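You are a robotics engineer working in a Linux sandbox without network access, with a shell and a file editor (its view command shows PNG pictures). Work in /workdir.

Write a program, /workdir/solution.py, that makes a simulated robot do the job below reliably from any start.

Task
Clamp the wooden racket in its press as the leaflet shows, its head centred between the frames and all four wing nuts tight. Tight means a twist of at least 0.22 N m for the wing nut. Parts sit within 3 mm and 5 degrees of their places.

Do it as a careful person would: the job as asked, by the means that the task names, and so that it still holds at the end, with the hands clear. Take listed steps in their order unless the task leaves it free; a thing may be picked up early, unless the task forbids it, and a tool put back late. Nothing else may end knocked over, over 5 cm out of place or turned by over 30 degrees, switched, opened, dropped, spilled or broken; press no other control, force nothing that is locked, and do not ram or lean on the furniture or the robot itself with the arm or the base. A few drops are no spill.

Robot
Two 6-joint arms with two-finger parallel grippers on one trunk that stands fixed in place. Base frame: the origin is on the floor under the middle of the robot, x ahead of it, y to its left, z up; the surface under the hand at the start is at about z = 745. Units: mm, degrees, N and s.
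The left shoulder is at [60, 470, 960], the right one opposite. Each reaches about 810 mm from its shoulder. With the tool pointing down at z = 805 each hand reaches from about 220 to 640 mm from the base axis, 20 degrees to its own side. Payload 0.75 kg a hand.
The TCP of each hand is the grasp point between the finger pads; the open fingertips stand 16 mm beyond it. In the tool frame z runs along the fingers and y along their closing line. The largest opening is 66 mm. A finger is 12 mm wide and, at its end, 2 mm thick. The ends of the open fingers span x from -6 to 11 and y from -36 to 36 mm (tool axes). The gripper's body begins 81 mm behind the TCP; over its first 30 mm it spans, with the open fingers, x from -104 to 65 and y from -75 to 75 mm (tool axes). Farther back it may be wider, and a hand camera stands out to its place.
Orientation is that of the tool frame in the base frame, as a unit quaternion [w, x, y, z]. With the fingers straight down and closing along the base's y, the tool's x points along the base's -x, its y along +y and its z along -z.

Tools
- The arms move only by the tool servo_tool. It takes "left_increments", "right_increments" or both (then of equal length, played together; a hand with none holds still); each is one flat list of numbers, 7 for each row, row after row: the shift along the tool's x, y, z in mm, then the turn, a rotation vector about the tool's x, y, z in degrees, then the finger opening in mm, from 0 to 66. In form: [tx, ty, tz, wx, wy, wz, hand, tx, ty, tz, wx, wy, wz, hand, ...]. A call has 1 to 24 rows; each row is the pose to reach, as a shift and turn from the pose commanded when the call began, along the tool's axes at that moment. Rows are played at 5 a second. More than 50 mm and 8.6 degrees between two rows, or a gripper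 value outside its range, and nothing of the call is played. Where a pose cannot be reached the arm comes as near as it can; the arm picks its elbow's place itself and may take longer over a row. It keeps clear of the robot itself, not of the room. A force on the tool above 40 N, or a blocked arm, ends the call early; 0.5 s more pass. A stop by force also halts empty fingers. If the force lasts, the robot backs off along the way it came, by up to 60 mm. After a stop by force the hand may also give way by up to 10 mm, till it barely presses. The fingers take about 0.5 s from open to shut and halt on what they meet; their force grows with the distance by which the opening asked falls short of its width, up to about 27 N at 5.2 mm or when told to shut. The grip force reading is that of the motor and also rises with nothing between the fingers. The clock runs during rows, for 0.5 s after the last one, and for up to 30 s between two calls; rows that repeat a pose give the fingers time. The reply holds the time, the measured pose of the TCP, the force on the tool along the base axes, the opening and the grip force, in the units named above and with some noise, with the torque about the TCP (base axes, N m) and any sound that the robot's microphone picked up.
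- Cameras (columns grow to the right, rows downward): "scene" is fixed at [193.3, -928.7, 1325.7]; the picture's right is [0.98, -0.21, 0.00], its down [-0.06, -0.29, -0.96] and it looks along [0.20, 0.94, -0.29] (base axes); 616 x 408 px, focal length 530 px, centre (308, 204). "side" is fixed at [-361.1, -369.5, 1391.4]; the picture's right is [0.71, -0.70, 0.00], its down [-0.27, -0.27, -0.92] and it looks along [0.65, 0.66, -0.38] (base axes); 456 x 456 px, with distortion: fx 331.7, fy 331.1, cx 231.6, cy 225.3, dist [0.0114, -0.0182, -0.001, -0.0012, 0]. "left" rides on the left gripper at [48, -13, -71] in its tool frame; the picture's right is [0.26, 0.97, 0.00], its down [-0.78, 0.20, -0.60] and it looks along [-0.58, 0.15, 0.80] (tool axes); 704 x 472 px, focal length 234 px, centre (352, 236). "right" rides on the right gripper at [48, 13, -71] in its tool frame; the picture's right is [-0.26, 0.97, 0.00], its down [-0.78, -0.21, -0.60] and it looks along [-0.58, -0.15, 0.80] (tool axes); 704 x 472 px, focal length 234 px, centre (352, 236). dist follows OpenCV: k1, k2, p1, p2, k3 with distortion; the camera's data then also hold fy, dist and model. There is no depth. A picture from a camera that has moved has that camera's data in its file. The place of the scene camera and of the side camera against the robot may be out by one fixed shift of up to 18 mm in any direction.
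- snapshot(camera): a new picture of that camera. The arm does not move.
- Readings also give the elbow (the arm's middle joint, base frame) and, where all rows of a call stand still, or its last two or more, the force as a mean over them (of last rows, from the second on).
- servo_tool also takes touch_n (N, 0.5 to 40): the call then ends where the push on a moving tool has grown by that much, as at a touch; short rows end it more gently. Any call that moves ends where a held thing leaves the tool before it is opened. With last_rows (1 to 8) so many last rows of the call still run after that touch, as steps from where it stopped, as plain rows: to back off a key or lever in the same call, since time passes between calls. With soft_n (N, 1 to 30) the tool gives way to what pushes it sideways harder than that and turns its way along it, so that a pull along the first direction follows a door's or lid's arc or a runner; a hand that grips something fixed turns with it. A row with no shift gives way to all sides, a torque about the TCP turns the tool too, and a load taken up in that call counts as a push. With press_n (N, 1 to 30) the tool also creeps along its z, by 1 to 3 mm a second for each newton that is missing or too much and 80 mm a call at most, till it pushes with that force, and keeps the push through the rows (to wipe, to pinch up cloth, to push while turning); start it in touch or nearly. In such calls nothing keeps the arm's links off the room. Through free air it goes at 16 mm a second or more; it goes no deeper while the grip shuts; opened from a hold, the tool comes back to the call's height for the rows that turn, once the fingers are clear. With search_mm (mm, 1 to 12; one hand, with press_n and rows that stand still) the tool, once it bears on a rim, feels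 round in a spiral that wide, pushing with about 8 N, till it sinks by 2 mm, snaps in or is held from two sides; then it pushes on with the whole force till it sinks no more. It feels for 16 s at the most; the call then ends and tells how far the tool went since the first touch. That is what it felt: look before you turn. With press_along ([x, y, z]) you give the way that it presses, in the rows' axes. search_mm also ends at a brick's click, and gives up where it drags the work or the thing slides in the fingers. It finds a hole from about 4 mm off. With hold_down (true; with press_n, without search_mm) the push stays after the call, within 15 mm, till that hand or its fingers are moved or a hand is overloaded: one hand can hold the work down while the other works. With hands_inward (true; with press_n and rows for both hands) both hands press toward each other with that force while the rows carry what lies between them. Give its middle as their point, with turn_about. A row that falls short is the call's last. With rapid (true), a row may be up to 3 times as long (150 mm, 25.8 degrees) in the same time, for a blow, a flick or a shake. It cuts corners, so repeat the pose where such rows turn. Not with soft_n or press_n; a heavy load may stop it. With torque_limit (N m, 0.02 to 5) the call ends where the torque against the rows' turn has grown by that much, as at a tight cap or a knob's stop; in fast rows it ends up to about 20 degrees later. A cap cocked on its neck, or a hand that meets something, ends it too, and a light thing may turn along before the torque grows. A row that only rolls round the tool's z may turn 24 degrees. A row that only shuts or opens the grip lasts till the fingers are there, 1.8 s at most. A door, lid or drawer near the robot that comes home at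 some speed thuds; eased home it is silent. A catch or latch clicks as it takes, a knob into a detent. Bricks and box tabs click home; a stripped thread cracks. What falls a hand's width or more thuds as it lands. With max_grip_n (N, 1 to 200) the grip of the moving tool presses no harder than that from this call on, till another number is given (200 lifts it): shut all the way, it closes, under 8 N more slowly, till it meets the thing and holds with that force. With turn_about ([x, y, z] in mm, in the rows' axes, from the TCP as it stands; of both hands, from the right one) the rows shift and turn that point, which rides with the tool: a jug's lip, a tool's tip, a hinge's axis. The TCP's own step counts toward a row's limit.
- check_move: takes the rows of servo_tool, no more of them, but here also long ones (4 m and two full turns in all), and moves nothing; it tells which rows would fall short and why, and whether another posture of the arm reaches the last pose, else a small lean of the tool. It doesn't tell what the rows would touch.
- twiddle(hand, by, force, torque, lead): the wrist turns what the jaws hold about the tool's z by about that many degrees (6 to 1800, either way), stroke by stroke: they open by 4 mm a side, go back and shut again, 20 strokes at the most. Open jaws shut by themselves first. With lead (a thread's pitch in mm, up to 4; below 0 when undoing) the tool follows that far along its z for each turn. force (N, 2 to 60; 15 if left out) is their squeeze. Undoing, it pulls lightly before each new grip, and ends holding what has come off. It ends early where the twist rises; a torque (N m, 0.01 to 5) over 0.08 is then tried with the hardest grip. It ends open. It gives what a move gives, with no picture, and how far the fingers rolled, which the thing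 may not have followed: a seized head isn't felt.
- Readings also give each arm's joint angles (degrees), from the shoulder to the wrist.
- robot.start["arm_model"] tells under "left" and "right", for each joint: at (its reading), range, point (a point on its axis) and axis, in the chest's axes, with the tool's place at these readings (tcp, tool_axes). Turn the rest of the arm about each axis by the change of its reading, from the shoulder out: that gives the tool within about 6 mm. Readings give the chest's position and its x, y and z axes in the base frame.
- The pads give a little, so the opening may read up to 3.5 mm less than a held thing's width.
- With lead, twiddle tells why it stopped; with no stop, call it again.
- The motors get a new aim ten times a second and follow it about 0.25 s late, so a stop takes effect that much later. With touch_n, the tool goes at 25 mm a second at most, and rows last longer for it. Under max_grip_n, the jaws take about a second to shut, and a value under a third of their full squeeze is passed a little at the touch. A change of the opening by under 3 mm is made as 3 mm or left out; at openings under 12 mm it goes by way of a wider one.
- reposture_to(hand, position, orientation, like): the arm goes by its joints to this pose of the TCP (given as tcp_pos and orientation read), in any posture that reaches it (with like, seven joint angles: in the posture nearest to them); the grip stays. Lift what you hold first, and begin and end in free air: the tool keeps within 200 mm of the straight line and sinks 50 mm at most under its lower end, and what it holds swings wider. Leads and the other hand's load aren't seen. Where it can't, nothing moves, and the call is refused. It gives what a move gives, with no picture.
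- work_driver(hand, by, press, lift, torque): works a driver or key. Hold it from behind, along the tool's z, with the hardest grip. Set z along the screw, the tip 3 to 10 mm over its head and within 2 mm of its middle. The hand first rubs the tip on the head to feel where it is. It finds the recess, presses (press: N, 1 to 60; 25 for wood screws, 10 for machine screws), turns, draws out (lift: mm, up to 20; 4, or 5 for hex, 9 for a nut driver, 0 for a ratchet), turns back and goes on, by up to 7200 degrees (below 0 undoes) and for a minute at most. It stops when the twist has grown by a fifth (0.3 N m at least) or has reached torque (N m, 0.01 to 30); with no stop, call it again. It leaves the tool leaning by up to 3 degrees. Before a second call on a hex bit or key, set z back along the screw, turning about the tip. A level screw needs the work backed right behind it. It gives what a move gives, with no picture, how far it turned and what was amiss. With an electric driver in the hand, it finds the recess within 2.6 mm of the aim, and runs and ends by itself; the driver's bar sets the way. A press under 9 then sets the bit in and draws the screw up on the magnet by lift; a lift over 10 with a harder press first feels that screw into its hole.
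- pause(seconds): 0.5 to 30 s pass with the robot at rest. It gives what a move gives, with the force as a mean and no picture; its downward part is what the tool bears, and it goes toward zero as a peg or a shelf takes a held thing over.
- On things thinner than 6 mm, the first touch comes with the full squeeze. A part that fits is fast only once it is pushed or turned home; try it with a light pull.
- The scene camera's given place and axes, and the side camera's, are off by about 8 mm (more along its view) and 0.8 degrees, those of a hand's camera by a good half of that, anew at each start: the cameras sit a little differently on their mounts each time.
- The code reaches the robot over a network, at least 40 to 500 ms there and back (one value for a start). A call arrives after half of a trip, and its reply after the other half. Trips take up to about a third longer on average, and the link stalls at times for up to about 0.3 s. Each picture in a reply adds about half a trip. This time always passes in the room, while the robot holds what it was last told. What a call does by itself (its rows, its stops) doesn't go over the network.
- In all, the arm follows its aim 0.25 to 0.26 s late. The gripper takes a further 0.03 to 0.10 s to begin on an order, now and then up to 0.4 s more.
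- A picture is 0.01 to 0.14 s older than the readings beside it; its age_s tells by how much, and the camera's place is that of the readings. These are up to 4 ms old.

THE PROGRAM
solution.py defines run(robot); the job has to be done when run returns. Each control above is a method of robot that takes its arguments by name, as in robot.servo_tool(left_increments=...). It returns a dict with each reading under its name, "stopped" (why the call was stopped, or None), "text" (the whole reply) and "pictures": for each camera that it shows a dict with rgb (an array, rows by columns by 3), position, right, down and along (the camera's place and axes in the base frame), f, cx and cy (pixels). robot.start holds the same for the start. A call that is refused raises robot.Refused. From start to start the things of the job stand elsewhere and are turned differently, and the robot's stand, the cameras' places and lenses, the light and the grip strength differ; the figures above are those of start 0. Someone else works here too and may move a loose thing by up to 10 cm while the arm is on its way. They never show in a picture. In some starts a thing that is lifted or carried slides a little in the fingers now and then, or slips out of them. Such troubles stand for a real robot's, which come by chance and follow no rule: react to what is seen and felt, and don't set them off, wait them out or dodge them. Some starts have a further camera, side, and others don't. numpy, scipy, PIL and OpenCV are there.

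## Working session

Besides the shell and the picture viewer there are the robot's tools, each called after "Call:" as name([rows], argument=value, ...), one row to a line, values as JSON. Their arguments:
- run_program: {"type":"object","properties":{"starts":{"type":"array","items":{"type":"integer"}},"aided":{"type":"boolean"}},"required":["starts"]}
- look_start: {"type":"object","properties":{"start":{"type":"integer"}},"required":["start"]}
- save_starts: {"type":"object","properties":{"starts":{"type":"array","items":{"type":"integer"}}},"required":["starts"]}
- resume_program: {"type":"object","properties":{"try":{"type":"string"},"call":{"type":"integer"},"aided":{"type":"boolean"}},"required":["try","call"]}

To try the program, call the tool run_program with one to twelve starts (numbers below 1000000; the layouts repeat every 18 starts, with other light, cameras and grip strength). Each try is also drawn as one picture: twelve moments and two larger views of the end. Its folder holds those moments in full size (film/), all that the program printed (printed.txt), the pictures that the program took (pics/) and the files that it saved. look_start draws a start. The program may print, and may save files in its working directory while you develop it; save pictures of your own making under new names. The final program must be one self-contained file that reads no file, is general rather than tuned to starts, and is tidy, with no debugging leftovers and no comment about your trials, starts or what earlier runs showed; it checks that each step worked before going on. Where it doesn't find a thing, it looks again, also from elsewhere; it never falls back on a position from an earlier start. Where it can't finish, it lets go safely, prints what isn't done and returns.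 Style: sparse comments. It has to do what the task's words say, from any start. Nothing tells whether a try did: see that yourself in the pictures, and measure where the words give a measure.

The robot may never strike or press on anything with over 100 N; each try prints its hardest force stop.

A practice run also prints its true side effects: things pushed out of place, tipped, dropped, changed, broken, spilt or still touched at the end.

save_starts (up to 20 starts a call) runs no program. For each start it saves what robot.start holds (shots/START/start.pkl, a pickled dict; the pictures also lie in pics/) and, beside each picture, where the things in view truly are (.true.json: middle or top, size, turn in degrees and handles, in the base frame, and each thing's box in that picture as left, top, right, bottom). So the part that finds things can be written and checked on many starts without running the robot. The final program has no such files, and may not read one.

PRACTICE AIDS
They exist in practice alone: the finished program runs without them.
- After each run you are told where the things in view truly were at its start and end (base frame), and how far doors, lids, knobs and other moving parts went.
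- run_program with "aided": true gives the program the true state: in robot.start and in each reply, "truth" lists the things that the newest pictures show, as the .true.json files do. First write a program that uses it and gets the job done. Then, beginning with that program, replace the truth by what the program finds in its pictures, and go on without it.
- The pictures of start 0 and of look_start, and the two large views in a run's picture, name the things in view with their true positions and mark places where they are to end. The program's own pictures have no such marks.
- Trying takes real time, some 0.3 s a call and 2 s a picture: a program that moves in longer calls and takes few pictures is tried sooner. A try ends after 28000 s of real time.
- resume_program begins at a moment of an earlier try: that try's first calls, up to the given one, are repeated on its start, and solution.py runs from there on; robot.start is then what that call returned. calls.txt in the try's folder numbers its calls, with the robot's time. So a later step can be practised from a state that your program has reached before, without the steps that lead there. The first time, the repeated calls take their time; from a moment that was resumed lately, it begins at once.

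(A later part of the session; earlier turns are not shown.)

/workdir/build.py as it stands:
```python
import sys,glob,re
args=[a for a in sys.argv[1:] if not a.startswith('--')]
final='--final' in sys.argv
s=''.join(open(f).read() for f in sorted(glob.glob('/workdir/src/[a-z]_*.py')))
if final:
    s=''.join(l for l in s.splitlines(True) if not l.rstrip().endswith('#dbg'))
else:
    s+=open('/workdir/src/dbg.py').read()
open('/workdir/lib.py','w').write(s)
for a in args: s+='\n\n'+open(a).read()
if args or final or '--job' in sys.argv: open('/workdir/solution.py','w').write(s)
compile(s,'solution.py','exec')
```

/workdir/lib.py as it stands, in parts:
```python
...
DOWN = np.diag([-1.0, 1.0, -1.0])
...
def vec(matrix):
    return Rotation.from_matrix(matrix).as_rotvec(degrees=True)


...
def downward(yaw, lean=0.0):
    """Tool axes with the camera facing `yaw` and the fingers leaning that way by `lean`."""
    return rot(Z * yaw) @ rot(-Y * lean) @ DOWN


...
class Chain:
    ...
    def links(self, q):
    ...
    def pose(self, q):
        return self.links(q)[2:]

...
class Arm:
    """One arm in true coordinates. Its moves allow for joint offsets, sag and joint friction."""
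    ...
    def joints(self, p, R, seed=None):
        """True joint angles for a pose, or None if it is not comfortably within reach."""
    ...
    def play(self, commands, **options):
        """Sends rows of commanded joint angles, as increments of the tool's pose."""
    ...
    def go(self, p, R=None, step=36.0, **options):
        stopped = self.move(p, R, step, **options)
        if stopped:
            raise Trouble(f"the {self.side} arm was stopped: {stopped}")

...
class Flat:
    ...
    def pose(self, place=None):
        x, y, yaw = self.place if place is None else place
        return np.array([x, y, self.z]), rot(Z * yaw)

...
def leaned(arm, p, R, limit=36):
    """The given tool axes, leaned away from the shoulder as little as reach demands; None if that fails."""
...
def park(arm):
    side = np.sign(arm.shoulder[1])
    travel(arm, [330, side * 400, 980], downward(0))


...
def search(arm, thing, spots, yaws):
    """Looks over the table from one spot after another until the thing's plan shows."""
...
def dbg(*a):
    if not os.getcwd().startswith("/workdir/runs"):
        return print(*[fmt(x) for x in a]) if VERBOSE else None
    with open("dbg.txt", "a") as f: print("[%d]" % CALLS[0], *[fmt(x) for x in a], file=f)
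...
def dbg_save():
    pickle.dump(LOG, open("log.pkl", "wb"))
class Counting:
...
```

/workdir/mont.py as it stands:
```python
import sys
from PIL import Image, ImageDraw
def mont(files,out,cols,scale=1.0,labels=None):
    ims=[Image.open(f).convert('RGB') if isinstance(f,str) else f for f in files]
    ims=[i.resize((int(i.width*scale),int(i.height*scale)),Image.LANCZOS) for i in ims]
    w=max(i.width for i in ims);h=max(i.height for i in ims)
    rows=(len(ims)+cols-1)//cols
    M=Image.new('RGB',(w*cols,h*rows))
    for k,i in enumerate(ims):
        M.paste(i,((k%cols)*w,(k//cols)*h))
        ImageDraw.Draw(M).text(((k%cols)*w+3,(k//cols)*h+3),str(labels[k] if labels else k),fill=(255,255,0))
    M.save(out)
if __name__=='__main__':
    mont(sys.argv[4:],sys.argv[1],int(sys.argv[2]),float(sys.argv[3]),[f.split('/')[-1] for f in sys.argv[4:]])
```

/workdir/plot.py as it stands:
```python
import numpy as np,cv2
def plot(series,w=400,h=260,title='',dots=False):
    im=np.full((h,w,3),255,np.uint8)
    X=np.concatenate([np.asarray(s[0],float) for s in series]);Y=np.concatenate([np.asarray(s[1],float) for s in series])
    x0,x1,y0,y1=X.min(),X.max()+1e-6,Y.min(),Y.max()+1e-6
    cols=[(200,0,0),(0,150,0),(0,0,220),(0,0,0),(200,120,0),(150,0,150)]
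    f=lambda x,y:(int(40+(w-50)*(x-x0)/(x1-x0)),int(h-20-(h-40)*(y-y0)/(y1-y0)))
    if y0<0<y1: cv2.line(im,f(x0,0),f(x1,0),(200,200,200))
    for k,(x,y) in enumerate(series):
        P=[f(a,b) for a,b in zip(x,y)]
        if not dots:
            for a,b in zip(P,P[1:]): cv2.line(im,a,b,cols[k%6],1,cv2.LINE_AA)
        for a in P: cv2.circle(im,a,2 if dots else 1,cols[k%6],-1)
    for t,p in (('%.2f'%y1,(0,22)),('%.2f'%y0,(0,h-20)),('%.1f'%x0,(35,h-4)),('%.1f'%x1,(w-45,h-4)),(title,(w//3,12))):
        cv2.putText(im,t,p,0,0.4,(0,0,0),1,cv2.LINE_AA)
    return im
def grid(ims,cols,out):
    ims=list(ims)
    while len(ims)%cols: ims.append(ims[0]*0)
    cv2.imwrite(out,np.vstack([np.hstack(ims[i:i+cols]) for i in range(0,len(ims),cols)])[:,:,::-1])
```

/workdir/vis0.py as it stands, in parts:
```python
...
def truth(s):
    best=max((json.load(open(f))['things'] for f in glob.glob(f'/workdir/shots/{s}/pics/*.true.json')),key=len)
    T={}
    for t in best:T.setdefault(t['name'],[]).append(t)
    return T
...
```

View /workdir/v/a.png

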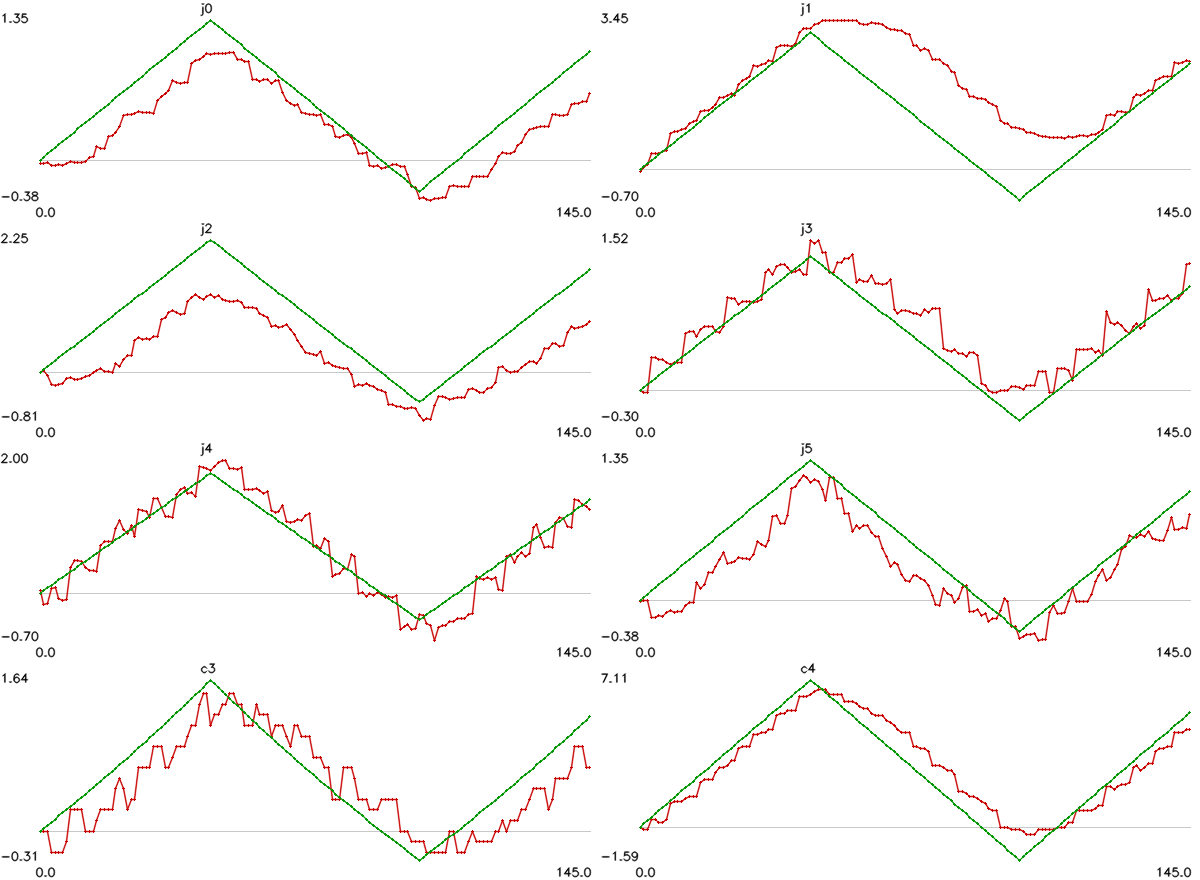

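```bash
cd /workdir && cat > an6.py <<'E'
from lib import *
from plot import *
L=[e for e in pickle.load(open('runs/008_start0/log.pkl','rb')) if e['kind']=='call']
st=pickle.load(open('shots/0/start.pkl','rb'))
class Fake:
    def __init__(s,st): s.start=st
A=Arm(Fake(st),'left')
cmd=np.array([e['cmd'] for e in L]);q=np.array([e['q'] for e in L]);rq=np.array([e['reply']['left_joint angles'] for e in L])[:,[0,1,3,4,5,6]]
k=np.round((cmd[:,0]-cmd[0,0])/.03).astype(int)
P=np.array([np.r_[A.chain.pose(c)[0],vec(A.chain.pose(c)[1]@DOWN.T)] for c in cmd])
for kk in range(4,36):
    i=np.flatnonzero(k==kk)
    print(kk,'j3',rq[i,3],'j4',rq[i,4],'j5',rq[i,5],'cmd',P[i[0]])
E
python3 an6.py | sed 's/  */ /g'
```

```text
4 j3 [0.5 0.6 0.3] j4 [64.5 64.4 64.1] j5 [20.9 21.1 21.1] cmd [499.74 300.23 853.13 0.2 0.67 0.21]
5 j3 [0.5 0.6 0.6] j4 [64.3 64.4 64.7] j5 [20.9 21.1 21. ] cmd [499.09 300.11 852.32 0.23 0.83 0.23]
6 j3 [0.5 0.6 0.6] j4 [64.3 64.4 64.6] j5 [20.9 21. 21. ] cmd [498.45 300. 851.52 0.26 0.99 0.24]
7 j3 [0.5 0.6 0.6] j4 [64.3 65. 64.6] j5 [20.9 21. 21. ] cmd [497.8 299.88 850.72 0.3 1.15 0.25]
8 j3 [0.5 0.6 0.6] j4 [64.8 65. 64.7] j5 [20.9 21.1 21. ] cmd [497.14 299.77 849.92 0.33 1.31 0.27]
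9 j3 [0.5 0.6 0.6] j4 [64.9 64.8 64.7] j5 [20.9 21.1 21.1] cmd [496.49 299.66 849.12 0.36 1.47 0.28]
10 j3 [0.5 0.6 0.6] j4 [64.9 64.8 64.7] j5 [20.9 21.1 21.2] cmd [495.84 299.55 848.32 0.4 1.63 0.29]
11 j3 [0.5 1. 0.6] j4 [64.9 64.7 64.5] j5 [20.9 21. 21.3] cmd [495.18 299.44 847.53 0.43 1.78 0.31]
12 j3 [0.8 1. 0.6] j4 [64.8 64.7 64.5] j5 [20.9 21. 21.3] cmd [494.53 299.33 846.74 0.47 1.94 0.32]
13 j3 [0.8 1. 1. ] j4 [64.8 64.7 65. ] j5 [21. 21.1 21.2] cmd [493.87 299.23 845.95 0.5 2.1 0.34]
14 j3 [0.8 1. 0.9] j4 [64.8 65.2 65. ] j5 [21. 21.2 21.2] cmd [493.21 299.12 845.16 0.54 2.26 0.35]
15 j3 [0.8 1. 0.9] j4 [64.8 65.2 64.9] j5 [21.1 21.2 21.3] cmd [492.55 299.02 844.37 0.57 2.42 0.36]
16 j3 [0.8 1. 0.9] j4 [65.2 65.1 65. ] j5 [21.1 21.2 21.4] cmd [491.89 298.91 843.59 0.61 2.58 0.38]
17 j3 [0.8 1. 0.9] j4 [65.2 65.1 65. ] j5 [21.2 21.3 21.5] cmd [491.22 298.81 842.8 0.64 2.74 0.39]
18 j3 [0.8 1. 0.8] j4 [65.2 65.1 65. ] j5 [21.3 21.3 21.5] cmd [490.56 298.71 842.02 0.68 2.89 0.4 ]
19 j3 [0.8 1. 0.8] j4 [65.2 65.6 65. ] j5 [21.3 21.2 21.6] cmd [489.89 298.61 841.24 0.71 3.05 0.42]
20 j3 [0.8 1. 0.8] j4 [65.4 65.6 65.4] j5 [21.4 21.2 21.7] cmd [489.23 298.51 840.47 0.75 3.21 0.43]
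21 j3 [0.8 1. 0.8] j4 [65.5 65.6 65.4] j5 [21.4 21.3 21.7] cmd [488.56 298.41 839.69 0.79 3.37 0.44]
22 j3 [0.8 1. 0.8] j4 [65.4 65.6 65.3] j5 [21.5 21.4 21.7] cmd [487.89 298.31 838.92 0.82 3.53 0.46]
23 j3 [1.1 1. 0.8] j4 [65.4 65.5 65.1] j5 [21.4 21.4 21.7] cmd [487.22 298.22 838.15 0.86 3.68 0.47]
24 j3 [1.1 1.3 1.2] j4 [65.4 65.5 65.1] j5 [21.4 21.3 21.7] cmd [486.54 298.12 837.38 0.9 3.84 0.49]
25 j3 [1.1 1.3 1.1] j4 [65.3 65.5 65.1] j5 [21.4 21.4 21.6] cmd [485.87 298.03 836.61 0.93 4. 0.5 ]
26 j3 [1.1 1.3 1.1] j4 [65.7 65.7 65.5] j5 [21.4 21.5 21.6] cmd [485.2 297.94 835.84 0.97 4.16 0.51]
27 j3 [1.1 1.3 1.1] j4 [65.7 65.6 65.5] j5 [21.4 21.6 21.6] cmd [484.52 297.84 835.08 1.01 4.32 0.53]
28 j3 [1.1 1.3 1.1] j4 [65.7 65.6 65.5] j5 [21.4 21.6 21.6] cmd [483.84 297.75 834.32 1.04 4.47 0.54]
29 j3 [1.1 1.3 1.1] j4 [65.5 65.6 65.4] j5 [21.4 21.7 21.7] cmd [483.17 297.66 833.56 1.08 4.63 0.56]
30 j3 [1.1 1.3 1.1] j4 [65.8 66. 65.4] j5 [21.5 21.7 21.8] cmd [482.49 297.58 832.8 1.12 4.79 0.57]
31 j3 [1.1 1.3 1.1] j4 [65.8 66. 65.8] j5 [21.6 21.7 21.7] cmd [481.81 297.49 832.04 1.16 4.95 0.59]
32 j3 [1.1 1.3 1.1] j4 [65.7 66. 65.8] j5 [21.6 21.7 21.7] cmd [481.12 297.4 831.29 1.2 5.1 0.6 ]
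33 j3 [1.4 1.3 1.2] j4 [65.6 66. 65.7] j5 [21.5 21.7 21.7] cmd [480.44 297.32 830.54 1.23 5.26 0.61]
34 j3 [1.4 1.6 1.5] j4 [65.6 66. 65.7] j5 [21.6 21.7 21.7] cmd [479.76 297.23 829.79 1.27 5.42 0.63]
35 j3 [1.4 1.5 1.5] j4 [65.6 66. 65.7] j5 [21.8 21.9 21.8] cmd [479.07 297.15 829.04 1.31 5.58 0.64]
```

```bash
cd /workdir && cat > an6.py <<'E'
from lib import *
from plot import *
L=[e for e in pickle.load(open('runs/008_start0/log.pkl','rb')) if e['kind']=='call']
st=pickle.load(open('shots/0/start.pkl','rb'))
class Fake:
    def __init__(s,st): s.start=st
A=Arm(Fake(st),'left')
cmd=np.array([e['cmd'] for e in L]);q=np.array([e['q'] for e in L]);rq=np.array([e['reply']['left_joint angles'] for e in L])[:,[0,1,3,4,5,6]]
T=[]
for e in L:
    ax,pt,p,R=A.chain.links(e['q']);F=np.array(e['reply']['left_force']);M=np.array(e['reply']['left_ft_torque'])
    T.append(np.cross(ax,(p-pt)/1000)@F+ax@M)
T=np.array(T); n=np.arange(len(L)); ims=[]
for j in range(6):
    ims.append(plot([(cmd[:,j]-(q+rq)[:,j]/2,T[:,j])],w=400,h=200,title='tau vs lag j%d'%j,dots=True))
for j in range(6):
    ims.append(plot([(n,T[:,j])],w=400,h=200,title='tau j%d'%j))
grid(ims,3,'v/a.png')
E
python3 an6.py
```

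```text
(no output)
```

View /workdir/v/a.png

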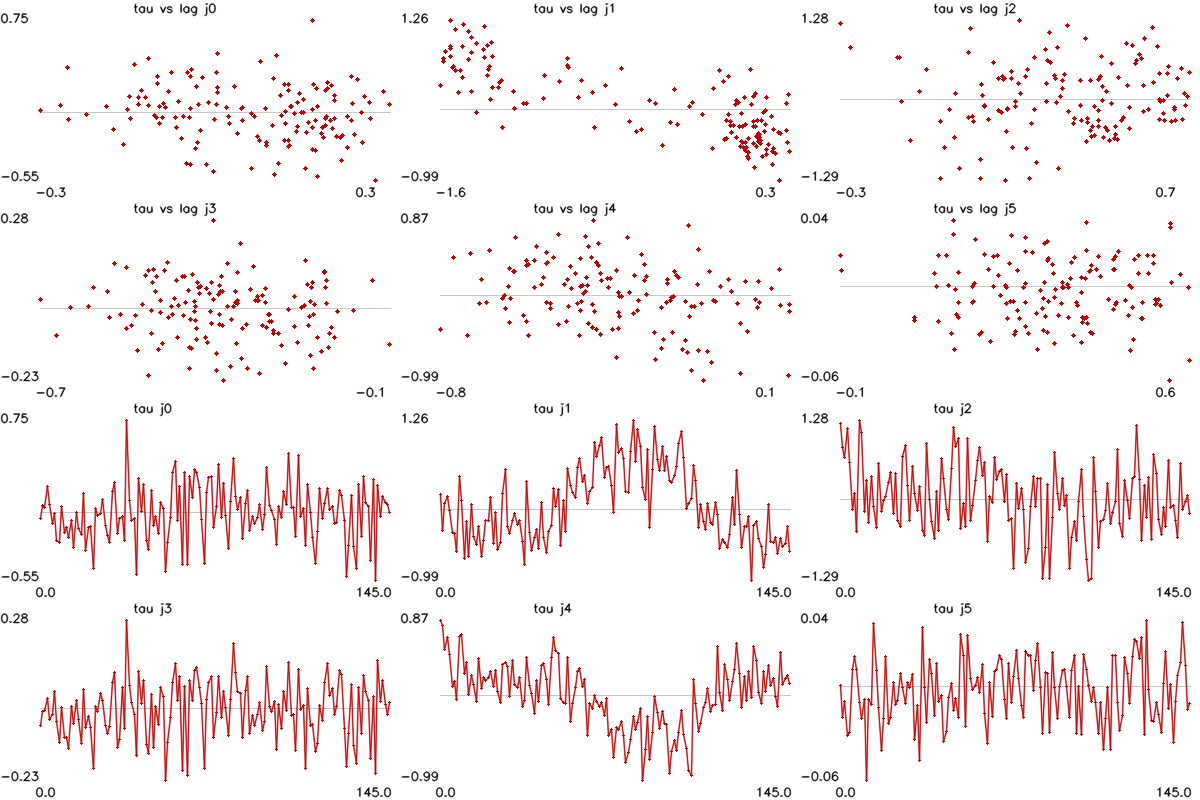

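```bash
cd /workdir && cat > t4.py <<'E'
def run(robot):
    robot=Counting(robot)
    try:
        L=Arm(robot,'left'); rng=np.random.default_rng(0)
        park(Arm(robot,'right'))
        prof={'side':[.6,1,.7,.4,.2,.07,0,0],'fast':[1,1,.5,0,0],'dith':[1,-.8,.6,-.45,.3,-.2,.1,0,0]}
        res={k:[] for k in prof}
        for base in ([360,400,880],[570,250,880],[430,100,880]):
            R=downward(0); R=leaned(L,np.array(base,float),R)
            for name in list(prof)*2:
                p=base+rng.uniform(-10,10,3)
                L.go(p+Z*25,R); L.go(p,R); out=[]
                q=L.joints(p,R,L.q); dn=L.joints(p-Z*5,R,q)-q
                s=np.where(np.abs(dn)>.1,-np.sign(dn),1)
                A=s*(L.FRICTION*(2 if name!='dith' else 1.2)+np.array([.4,.5,.5,.6,.6,.6]))
                c=q+L.lag[:,0]-(s*L.lag[:,1] if name!='dith' else 0)
                for i in range(5):
                    L.play([c+A*k for k in prof[name]]); out.append(L.p-p)
                    if i<4: c=c+(q-L.q)*(0.9 if i==0 else 0.6)
                at=L.p
                lead=0 if name!='dith' else -s*L.lag[:,1]*(np.abs(dn)>.1)
                L.play([c+lead+dn*k for k in (.3,.6,1,1)]); out.append(L.p-at+Z*5)
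                res[name].append(out)
        for k,v in res.items(): dbg(k,'rms per iteration\n',np.sqrt((np.array(v)**2).mean(0)).T)
    finally: dbg_save()
E
python3 build.py t4.py
```

```text
(no output)
```

Call:
run_program(starts=[0,1])

```text
start 0: the program ran to its end; ended at 275 s after 145 calls; force stops 0; side effects: none; picture: runs/009_start0/film.png
truly, at the start (base frame, mm): studded press frame middle [531.0, 320.0, 768.0], turned -90.0 degrees; wooden racket middle [381.0, 436.0, 756.0], turned -90.0 degrees; top press frame middle [630.0, 680.0, 759.0], turned -89.0 degrees; black spacer middle [511.0, 23.0, 750.0], turned -54.0 degrees; steel washer middle [376.0, 42.0, 763.0], turned 87.0 degrees; black spacer middle [328.0, 27.0, 759.0], turned 45.0 degrees; steel washer middle [372.0, -14.0, 763.0], turned 87.0 degrees; black spacer middle [505.0, -34.0, 750.0], turned -88.0 degrees; steel washer middle [369.0, -69.0, 763.0], turned 87.0 degrees; black spacer middle [532.0, -111.0, 750.0], turned -14.0 degrees; steel washer middle [366.0, -125.0, 763.0], turned 87.0 degrees; wing nut middle [433.0, 39.0, 764.0], turned 177.0 degrees; wing nut middle [430.0, -17.0, 764.0], turned 177.0 degrees; wing nut middle [427.0, -73.0, 764.0], turned 177.0 degrees; wing nut middle [443.0, -137.0, 761.0], turned -76.0 degrees; fittings board middle [371.0, -41.0, 753.0], turned -93.0 degrees
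truly, at the end (base frame, mm): studded press frame middle [531.0, 320.0, 768.0], turned -90.0 degrees; wooden racket middle [381.0, 436.0, 756.0], turned -90.0 degrees; top press frame middle [630.0, 680.0, 759.0], turned -89.0 degrees; black spacer middle [511.0, 23.0, 750.0], turned -54.0 degrees; steel washer middle [376.0, 42.0, 763.0], turned 87.0 degrees; black spacer middle [328.0, 27.0, 759.0], turned 45.0 degrees; steel washer middle [372.0, -14.0, 763.0], turned 87.0 degrees; black spacer middle [505.0, -34.0, 750.0], turned -88.0 degrees; steel washer middle [369.0, -69.0, 763.0], turned 87.0 degrees; black spacer middle [532.0, -111.0, 750.0], turned -14.0 degrees; steel washer middle [366.0, -125.0, 763.0], turned 87.0 degrees; wing nut middle [433.0, 39.0, 764.0], turned 177.0 degrees; wing nut middle [430.0, -17.0, 764.0], turned 177.0 degrees; wing nut middle [427.0, -73.0, 764.0], turned 177.0 degrees; wing nut middle [443.0, -137.0, 761.0], turned -76.0 degrees; fittings board middle [371.0, -41.0, 753.0], turned -93.0 degrees

start 1: the program ran to its end; ended at 285 s after 145 calls; force stops 0; side effects: none; picture: runs/009_start1/film.png
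truly, at the start (base frame, mm): studded press frame middle [535.0, 168.0, 768.0], turned -89.0 degrees; wooden racket middle [382.0, 280.0, 756.0], turned -89.0 degrees; top press frame middle [700.0, 502.0, 759.0], turned -101.0 degrees; black spacer middle [319.0, -149.0, 759.0], turned -166.0 degrees; steel washer middle [376.0, -111.0, 763.0], turned 90.0 degrees; black spacer middle [500.0, -238.0, 750.0], turned 159.0 degrees; steel washer middle [376.0, -167.0, 763.0], turned 90.0 degrees; black spacer middle [316.0, -223.0, 759.0], turned 90.0 degrees; steel washer middle [376.0, -223.0, 763.0], turned 90.0 degrees; black spacer middle [333.0, -286.0, 759.0], turned 111.0 degrees; steel washer middle [376.0, -279.0, 763.0], turned 90.0 degrees; wing nut middle [434.0, -111.0, 764.0], turned -180.0 degrees; wing nut middle [434.0, -167.0, 764.0], turned 180.0 degrees; wing nut middle [442.0, -215.0, 761.0], turned 171.0 degrees; wing nut middle [434.0, -279.0, 764.0], turned 180.0 degrees; fittings board middle [376.0, -195.0, 753.0], turned -90.0 degrees
truly, at the end (base frame, mm): studded press frame middle [535.0, 168.0, 768.0], turned -89.0 degrees; wooden racket middle [382.0, 280.0, 756.0], turned -89.0 degrees; top press frame middle [700.0, 502.0, 759.0], turned -101.0 degrees; black spacer middle [319.0, -149.0, 759.0], turned -166.0 degrees; steel washer middle [376.0, -111.0, 763.0], turned 90.0 degrees; black spacer middle [500.0, -238.0, 750.0], turned 159.0 degrees; steel washer middle [376.0, -167.0, 763.0], turned 90.0 degrees; black spacer middle [316.0, -223.0, 759.0], turned 90.0 degrees; steel washer middle [376.0, -223.0, 763.0], turned 90.0 degrees; black spacer middle [333.0, -286.0, 759.0], turned 111.0 degrees; steel washer middle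 [376.0, -279.0, 763.0], turned 90.0 degrees; wing nut middle [434.0, -111.0, 764.0], turned -180.0 degrees; wing nut middle [434.0, -167.0, 764.0], turned 180.0 degrees; wing nut middle [442.0, -215.0, 761.0], turned 171.0 degrees; wing nut middle [434.0, -279.0, 764.0], turned 180.0 degrees; fittings board middle [376.0, -195.0, 753.0], turned -90.0 degrees
```

```bash
cd /workdir && grep -hv TEXT runs/009*/dbg.txt
```

```text
[145] side rms per iteration
 [[0.88 0.83 0.35 0.65 0.56 0.77]
 [0.84 0.73 1.07 0.94 0.64 0.61]
 [2.21 1.28 1.36 0.89 1.29 2.21]]
[145] fast rms per iteration
 [[0.45 0.96 0.42 1.04 0.65 0.67]
 [1.01 0.83 1.01 0.29 1.1  0.51]
 [1.64 0.89 1.09 1.61 1.07 1.13]]
[145] dith rms per iteration
 [[1.51 0.98 1.07 0.79 0.59 0.62]
 [0.2  0.74 0.83 1.01 0.6  0.52]
 [1.71 3.12 3.81 1.89 1.6  2.98]]
[145] side rms per iteration
 [[0.86 0.87 0.52 0.76 0.32 0.75]
 [0.89 1.13 0.92 0.97 0.78 0.5 ]
 [2.77 2.23 1.68 2.02 1.04 1.92]]
[145] fast rms per iteration
 [[0.56 0.84 0.73 1.6  0.71 0.36]
 [0.98 0.84 0.58 1.23 0.84 0.61]
 [0.83 1.4  0.64 1.66 1.7  1.46]]
[145] dith rms per iteration
 [[0.52 0.98 0.99 0.6  1.13 0.82]
 [0.45 0.83 0.96 0.75 0.99 0.6 ]
 [1.37 2.55 1.77 2.46 1.29 2.13]]
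```

```bash
cd /workdir && cat > an6.py <<'E'
from lib import *
from plot import *
ims=[]
for run in ('009_start0','009_start1'):
  L=[e for e in pickle.load(open(f'runs/{run}/log.pkl','rb')) if e['kind']=='call' and e['side']=='left']
  cmd=np.array([e['cmd'] for e in L]);q=np.array([e['q'] for e in L]);rq=np.array([e['reply']['left_joint angles'] for e in L])[:,[0,1,3,4,5,6]]
  q=(q+rq)/2
  idx=np.arange(144).reshape(18,8)[:,2:7]
  lag=(cmd-q)[idx]; lag-=lag.mean(1,keepdims=True)
  fr=np.linspace(0.5,25,5000)
  for j in range(6):
    pw=np.abs((lag[:,:,j].ravel()[None]*np.exp(2j*np.pi*fr[:,None]*cmd[idx][:,:,j].ravel()[None])).mean(1))/lag[:,:,j].std()
    pq=np.abs(np.exp(2j*np.pi*fr[:,None]*q[idx][:,:,j].ravel()[None]).mean(1))
    print(run,j,'sd %.3f'%lag[:,:,j].std(),'best period vs cmd %.3f %.2f'%(1/fr[pw.argmax()],pw.max()),'q comb %.3f %.2f'%(1/fr[pq.argmax()],pq.max()))
  if run[-1]=='0':
    for g in (0,1,2,8): print(g); print(np.c_[cmd[idx[g]]-cmd[idx[g][0]],q[idx[g]]-q[idx[g][0]]])
E
python3 an6.py
```

```text
009_start0 0 sd 0.076 best period vs cmd 0.085 0.29 q comb 1.821 0.51
009_start0 1 sd 0.129 best period vs cmd 0.058 0.31 q comb 1.159 0.33
009_start0 2 sd 0.225 best period vs cmd 0.052 0.28 q comb 0.618 0.28
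009_start0 3 sd 0.095 best period vs cmd 0.184 0.23 q comb 2.000 0.92
009_start0 4 sd 0.187 best period vs cmd 0.046 0.29 q comb 1.700 0.41
009_start0 5 sd 0.151 best period vs cmd 0.085 0.31 q comb 1.821 0.39
0
[[ 0.    0.    0.    0.    0.    0.    0.    0.    0.    0.    0.    0.  ]
 [ 0.08  0.16 -0.29 -0.07  0.35  0.53  0.08  0.13 -0.38 -0.21  0.54  0.94]
 [ 0.1   0.17 -0.26  0.02  0.29  0.36  0.17  0.28 -0.37 -0.19  0.44  0.64]
 [ 0.07  0.07 -0.18  0.08  0.24  0.36  0.09  0.07 -0.23 -0.21  0.4   0.69]
 [ 0.08  0.09 -0.22  0.17  0.23  0.32  0.16  0.1   0.   -0.09  0.12  0.67]]
1
[[ 0.    0.    0.    0.    0.    0.    0.    0.    0.    0.    0.    0.  ]
 [ 0.03  0.18 -0.1   0.06  0.13 -0.21  0.26 -0.07  0.29  0.03 -0.06 -0.24]
 [-0.08  0.32 -0.34  0.06  0.22 -0.19 -0.04  0.31 -0.02  0.16 -0.04 -0.37]
 [-0.02  0.25 -0.39 -0.04  0.29 -0.06  0.12  0.12 -0.33 -0.12  0.22 -0.16]
 [-0.08  0.28 -0.24  0.08  0.23 -0.13  0.06  0.13 -0.16  0.23  0.39 -0.22]]
2
[[ 0.    0.    0.    0.    0.    0.    0.    0.    0.    0.    0.    0.  ]
 [ 0.08  0.09 -0.   -0.04  0.24 -0.31  0.03  0.16 -0.01 -0.11  0.36 -0.53]
 [ 0.1   0.02  0.01  0.    0.15 -0.18  0.01  0.23 -0.15  0.05  0.24 -0.44]
 [ 0.13 -0.07  0.13 -0.08  0.13 -0.1  -0.01  0.02  0.05 -0.07  0.2  -0.37]
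 [ 0.19 -0.04  0.06 -0.08  0.16 -0.04  0.21  0.03 -0.19  0.11  0.53 -0.15]]
8
[[ 0.    0.    0.    0.    0.    0.    0.    0.    0.    0.    0.    0.  ]
 [-0.15  0.25 -0.81  0.11  0.28 -0.06 -0.14  0.01 -1.7   0.15  0.98 -0.2 ]
 [-0.14  0.4  -0.32  0.06 -0.1   0.02 -0.3  -0.06 -0.61  0.15  0.01  0.06]
 [-0.06  0.64 -0.55  0.02  0.13 -0.03 -0.13  0.34 -1.17  0.12  0.35  0.02]
 [-0.07  0.64 -0.41  0.01  0.14 -0.1  -0.12  0.35 -0.38  0.03 -0.14 -0.12]]
009_start1 0 sd 0.082 best period vs cmd 0.088 0.31 q comb 0.100 0.56
009_start1 1 sd 0.138 best period vs cmd 0.050 0.28 q comb 1.275 0.36
009_start1 2 sd 0.263 best period vs cmd 0.135 0.40 q comb 1.962 0.37
009_start1 3 sd 0.091 best period vs cmd 0.041 0.21 q comb 2.000 0.92
009_start1 4 sd 0.181 best period vs cmd 0.089 0.28 q comb 1.686 0.40
009_start1 5 sd 0.167 best period vs cmd 0.055 0.27 q comb 1.943 0.38
```

```bash
cd /workdir
python3 - <<'E'
import sys; sys.path.insert(0,'.')
from mont import mont
from PIL import Image
import glob,json,numpy as np
from vis0 import truth
ims=[]
for s in (0,1,6):
    f=sorted(glob.glob(f'runs/005_start{s}/pics/*right.png'))[-1]
    ims.append(Image.open(f).crop((130,0,580,330)))
ims.append(Image.open(sorted(glob.glob('runs/005_start6/pics/*left.png'))[-1]).crop((130,0,580,330)))
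mont(ims,'v/a.png',2,1.4)
for s in range(18):
    T=truth(s); b=T['fittings board'][0]['centre']; f=T['studded press frame'][0]['centre']; t=T['top press frame'][0]['centre']
    d=lambda p:int(np.hypot(p[0]-60,p[1]-470))
    print(s,b[:2],'L dist to felt corner',d([b[0]-50,b[1]+85]),'rail end',d([b[0],b[1]+84]),'far stud',d([f[0]+77,f[1]-118]),'top',d(t), 'lying',sum(n['tilt']>45 for n in T.get('wing nut',[])))
E
```

```text
0 [371.0, -41.0] L dist to felt corner 499 rail end 528 far stud 610 top 607 lying 1
1 [376.0, -195.0] L dist to felt corner 638 rail end 661 far stud 693 top 640 lying 1
2 [359.0, -94.0] L dist to felt corner 539 rail end 565 far stud 621 top 650 lying 1
3 [336.0, -211.0] L dist to felt corner 637 rail end 657 far stud 645 top 541 lying 0
4 [326.0, -145.0] L dist to felt corner 572 rail end 593 far stud 625 top 577 lying 1
5 [326.0, -45.0] L dist to felt corner 481 rail end 506 far stud 560 top 536 lying 2
6 [276.0, 5.0] L dist to felt corner 414 rail end 437 far stud 498 top 570 lying 2
7 [380.0, -61.0] L dist to felt corner 521 rail end 549 far stud 595 top 674 lying 1
8 [326.0, 5.0] L dist to felt corner 437 rail end 464 far stud 538 top 590 lying 1
9 [381.0, -105.0] L dist to felt corner 559 rail end 586 far stud 629 top 594 lying 2
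10 [376.0, -195.0] L dist to felt corner 638 rail end 661 far stud 699 top 603 lying 1
11 [329.0, -44.0] L dist to felt corner 481 rail end 507 far stud 556 top 558 lying 1
12 [376.0, -95.0] L dist to felt corner 548 rail end 575 far stud 633 top 603 lying 1
13 [326.0, -145.0] L dist to felt corner 572 rail end 593 far stud 602 top 542 lying 2
14 [326.0, -145.0] L dist to felt corner 572 rail end 593 far stud 610 top 515 lying 0
15 [376.0, -95.0] L dist to felt corner 548 rail end 575 far stud 629 top 640 lying 0
16 [372.0, -157.0] L dist to felt corner 602 rail end 626 far stud 660 top 611 lying 0
17 [376.0, -145.0] L dist to felt corner 593 rail end 617 far stud 654 top 625 lying 2
```

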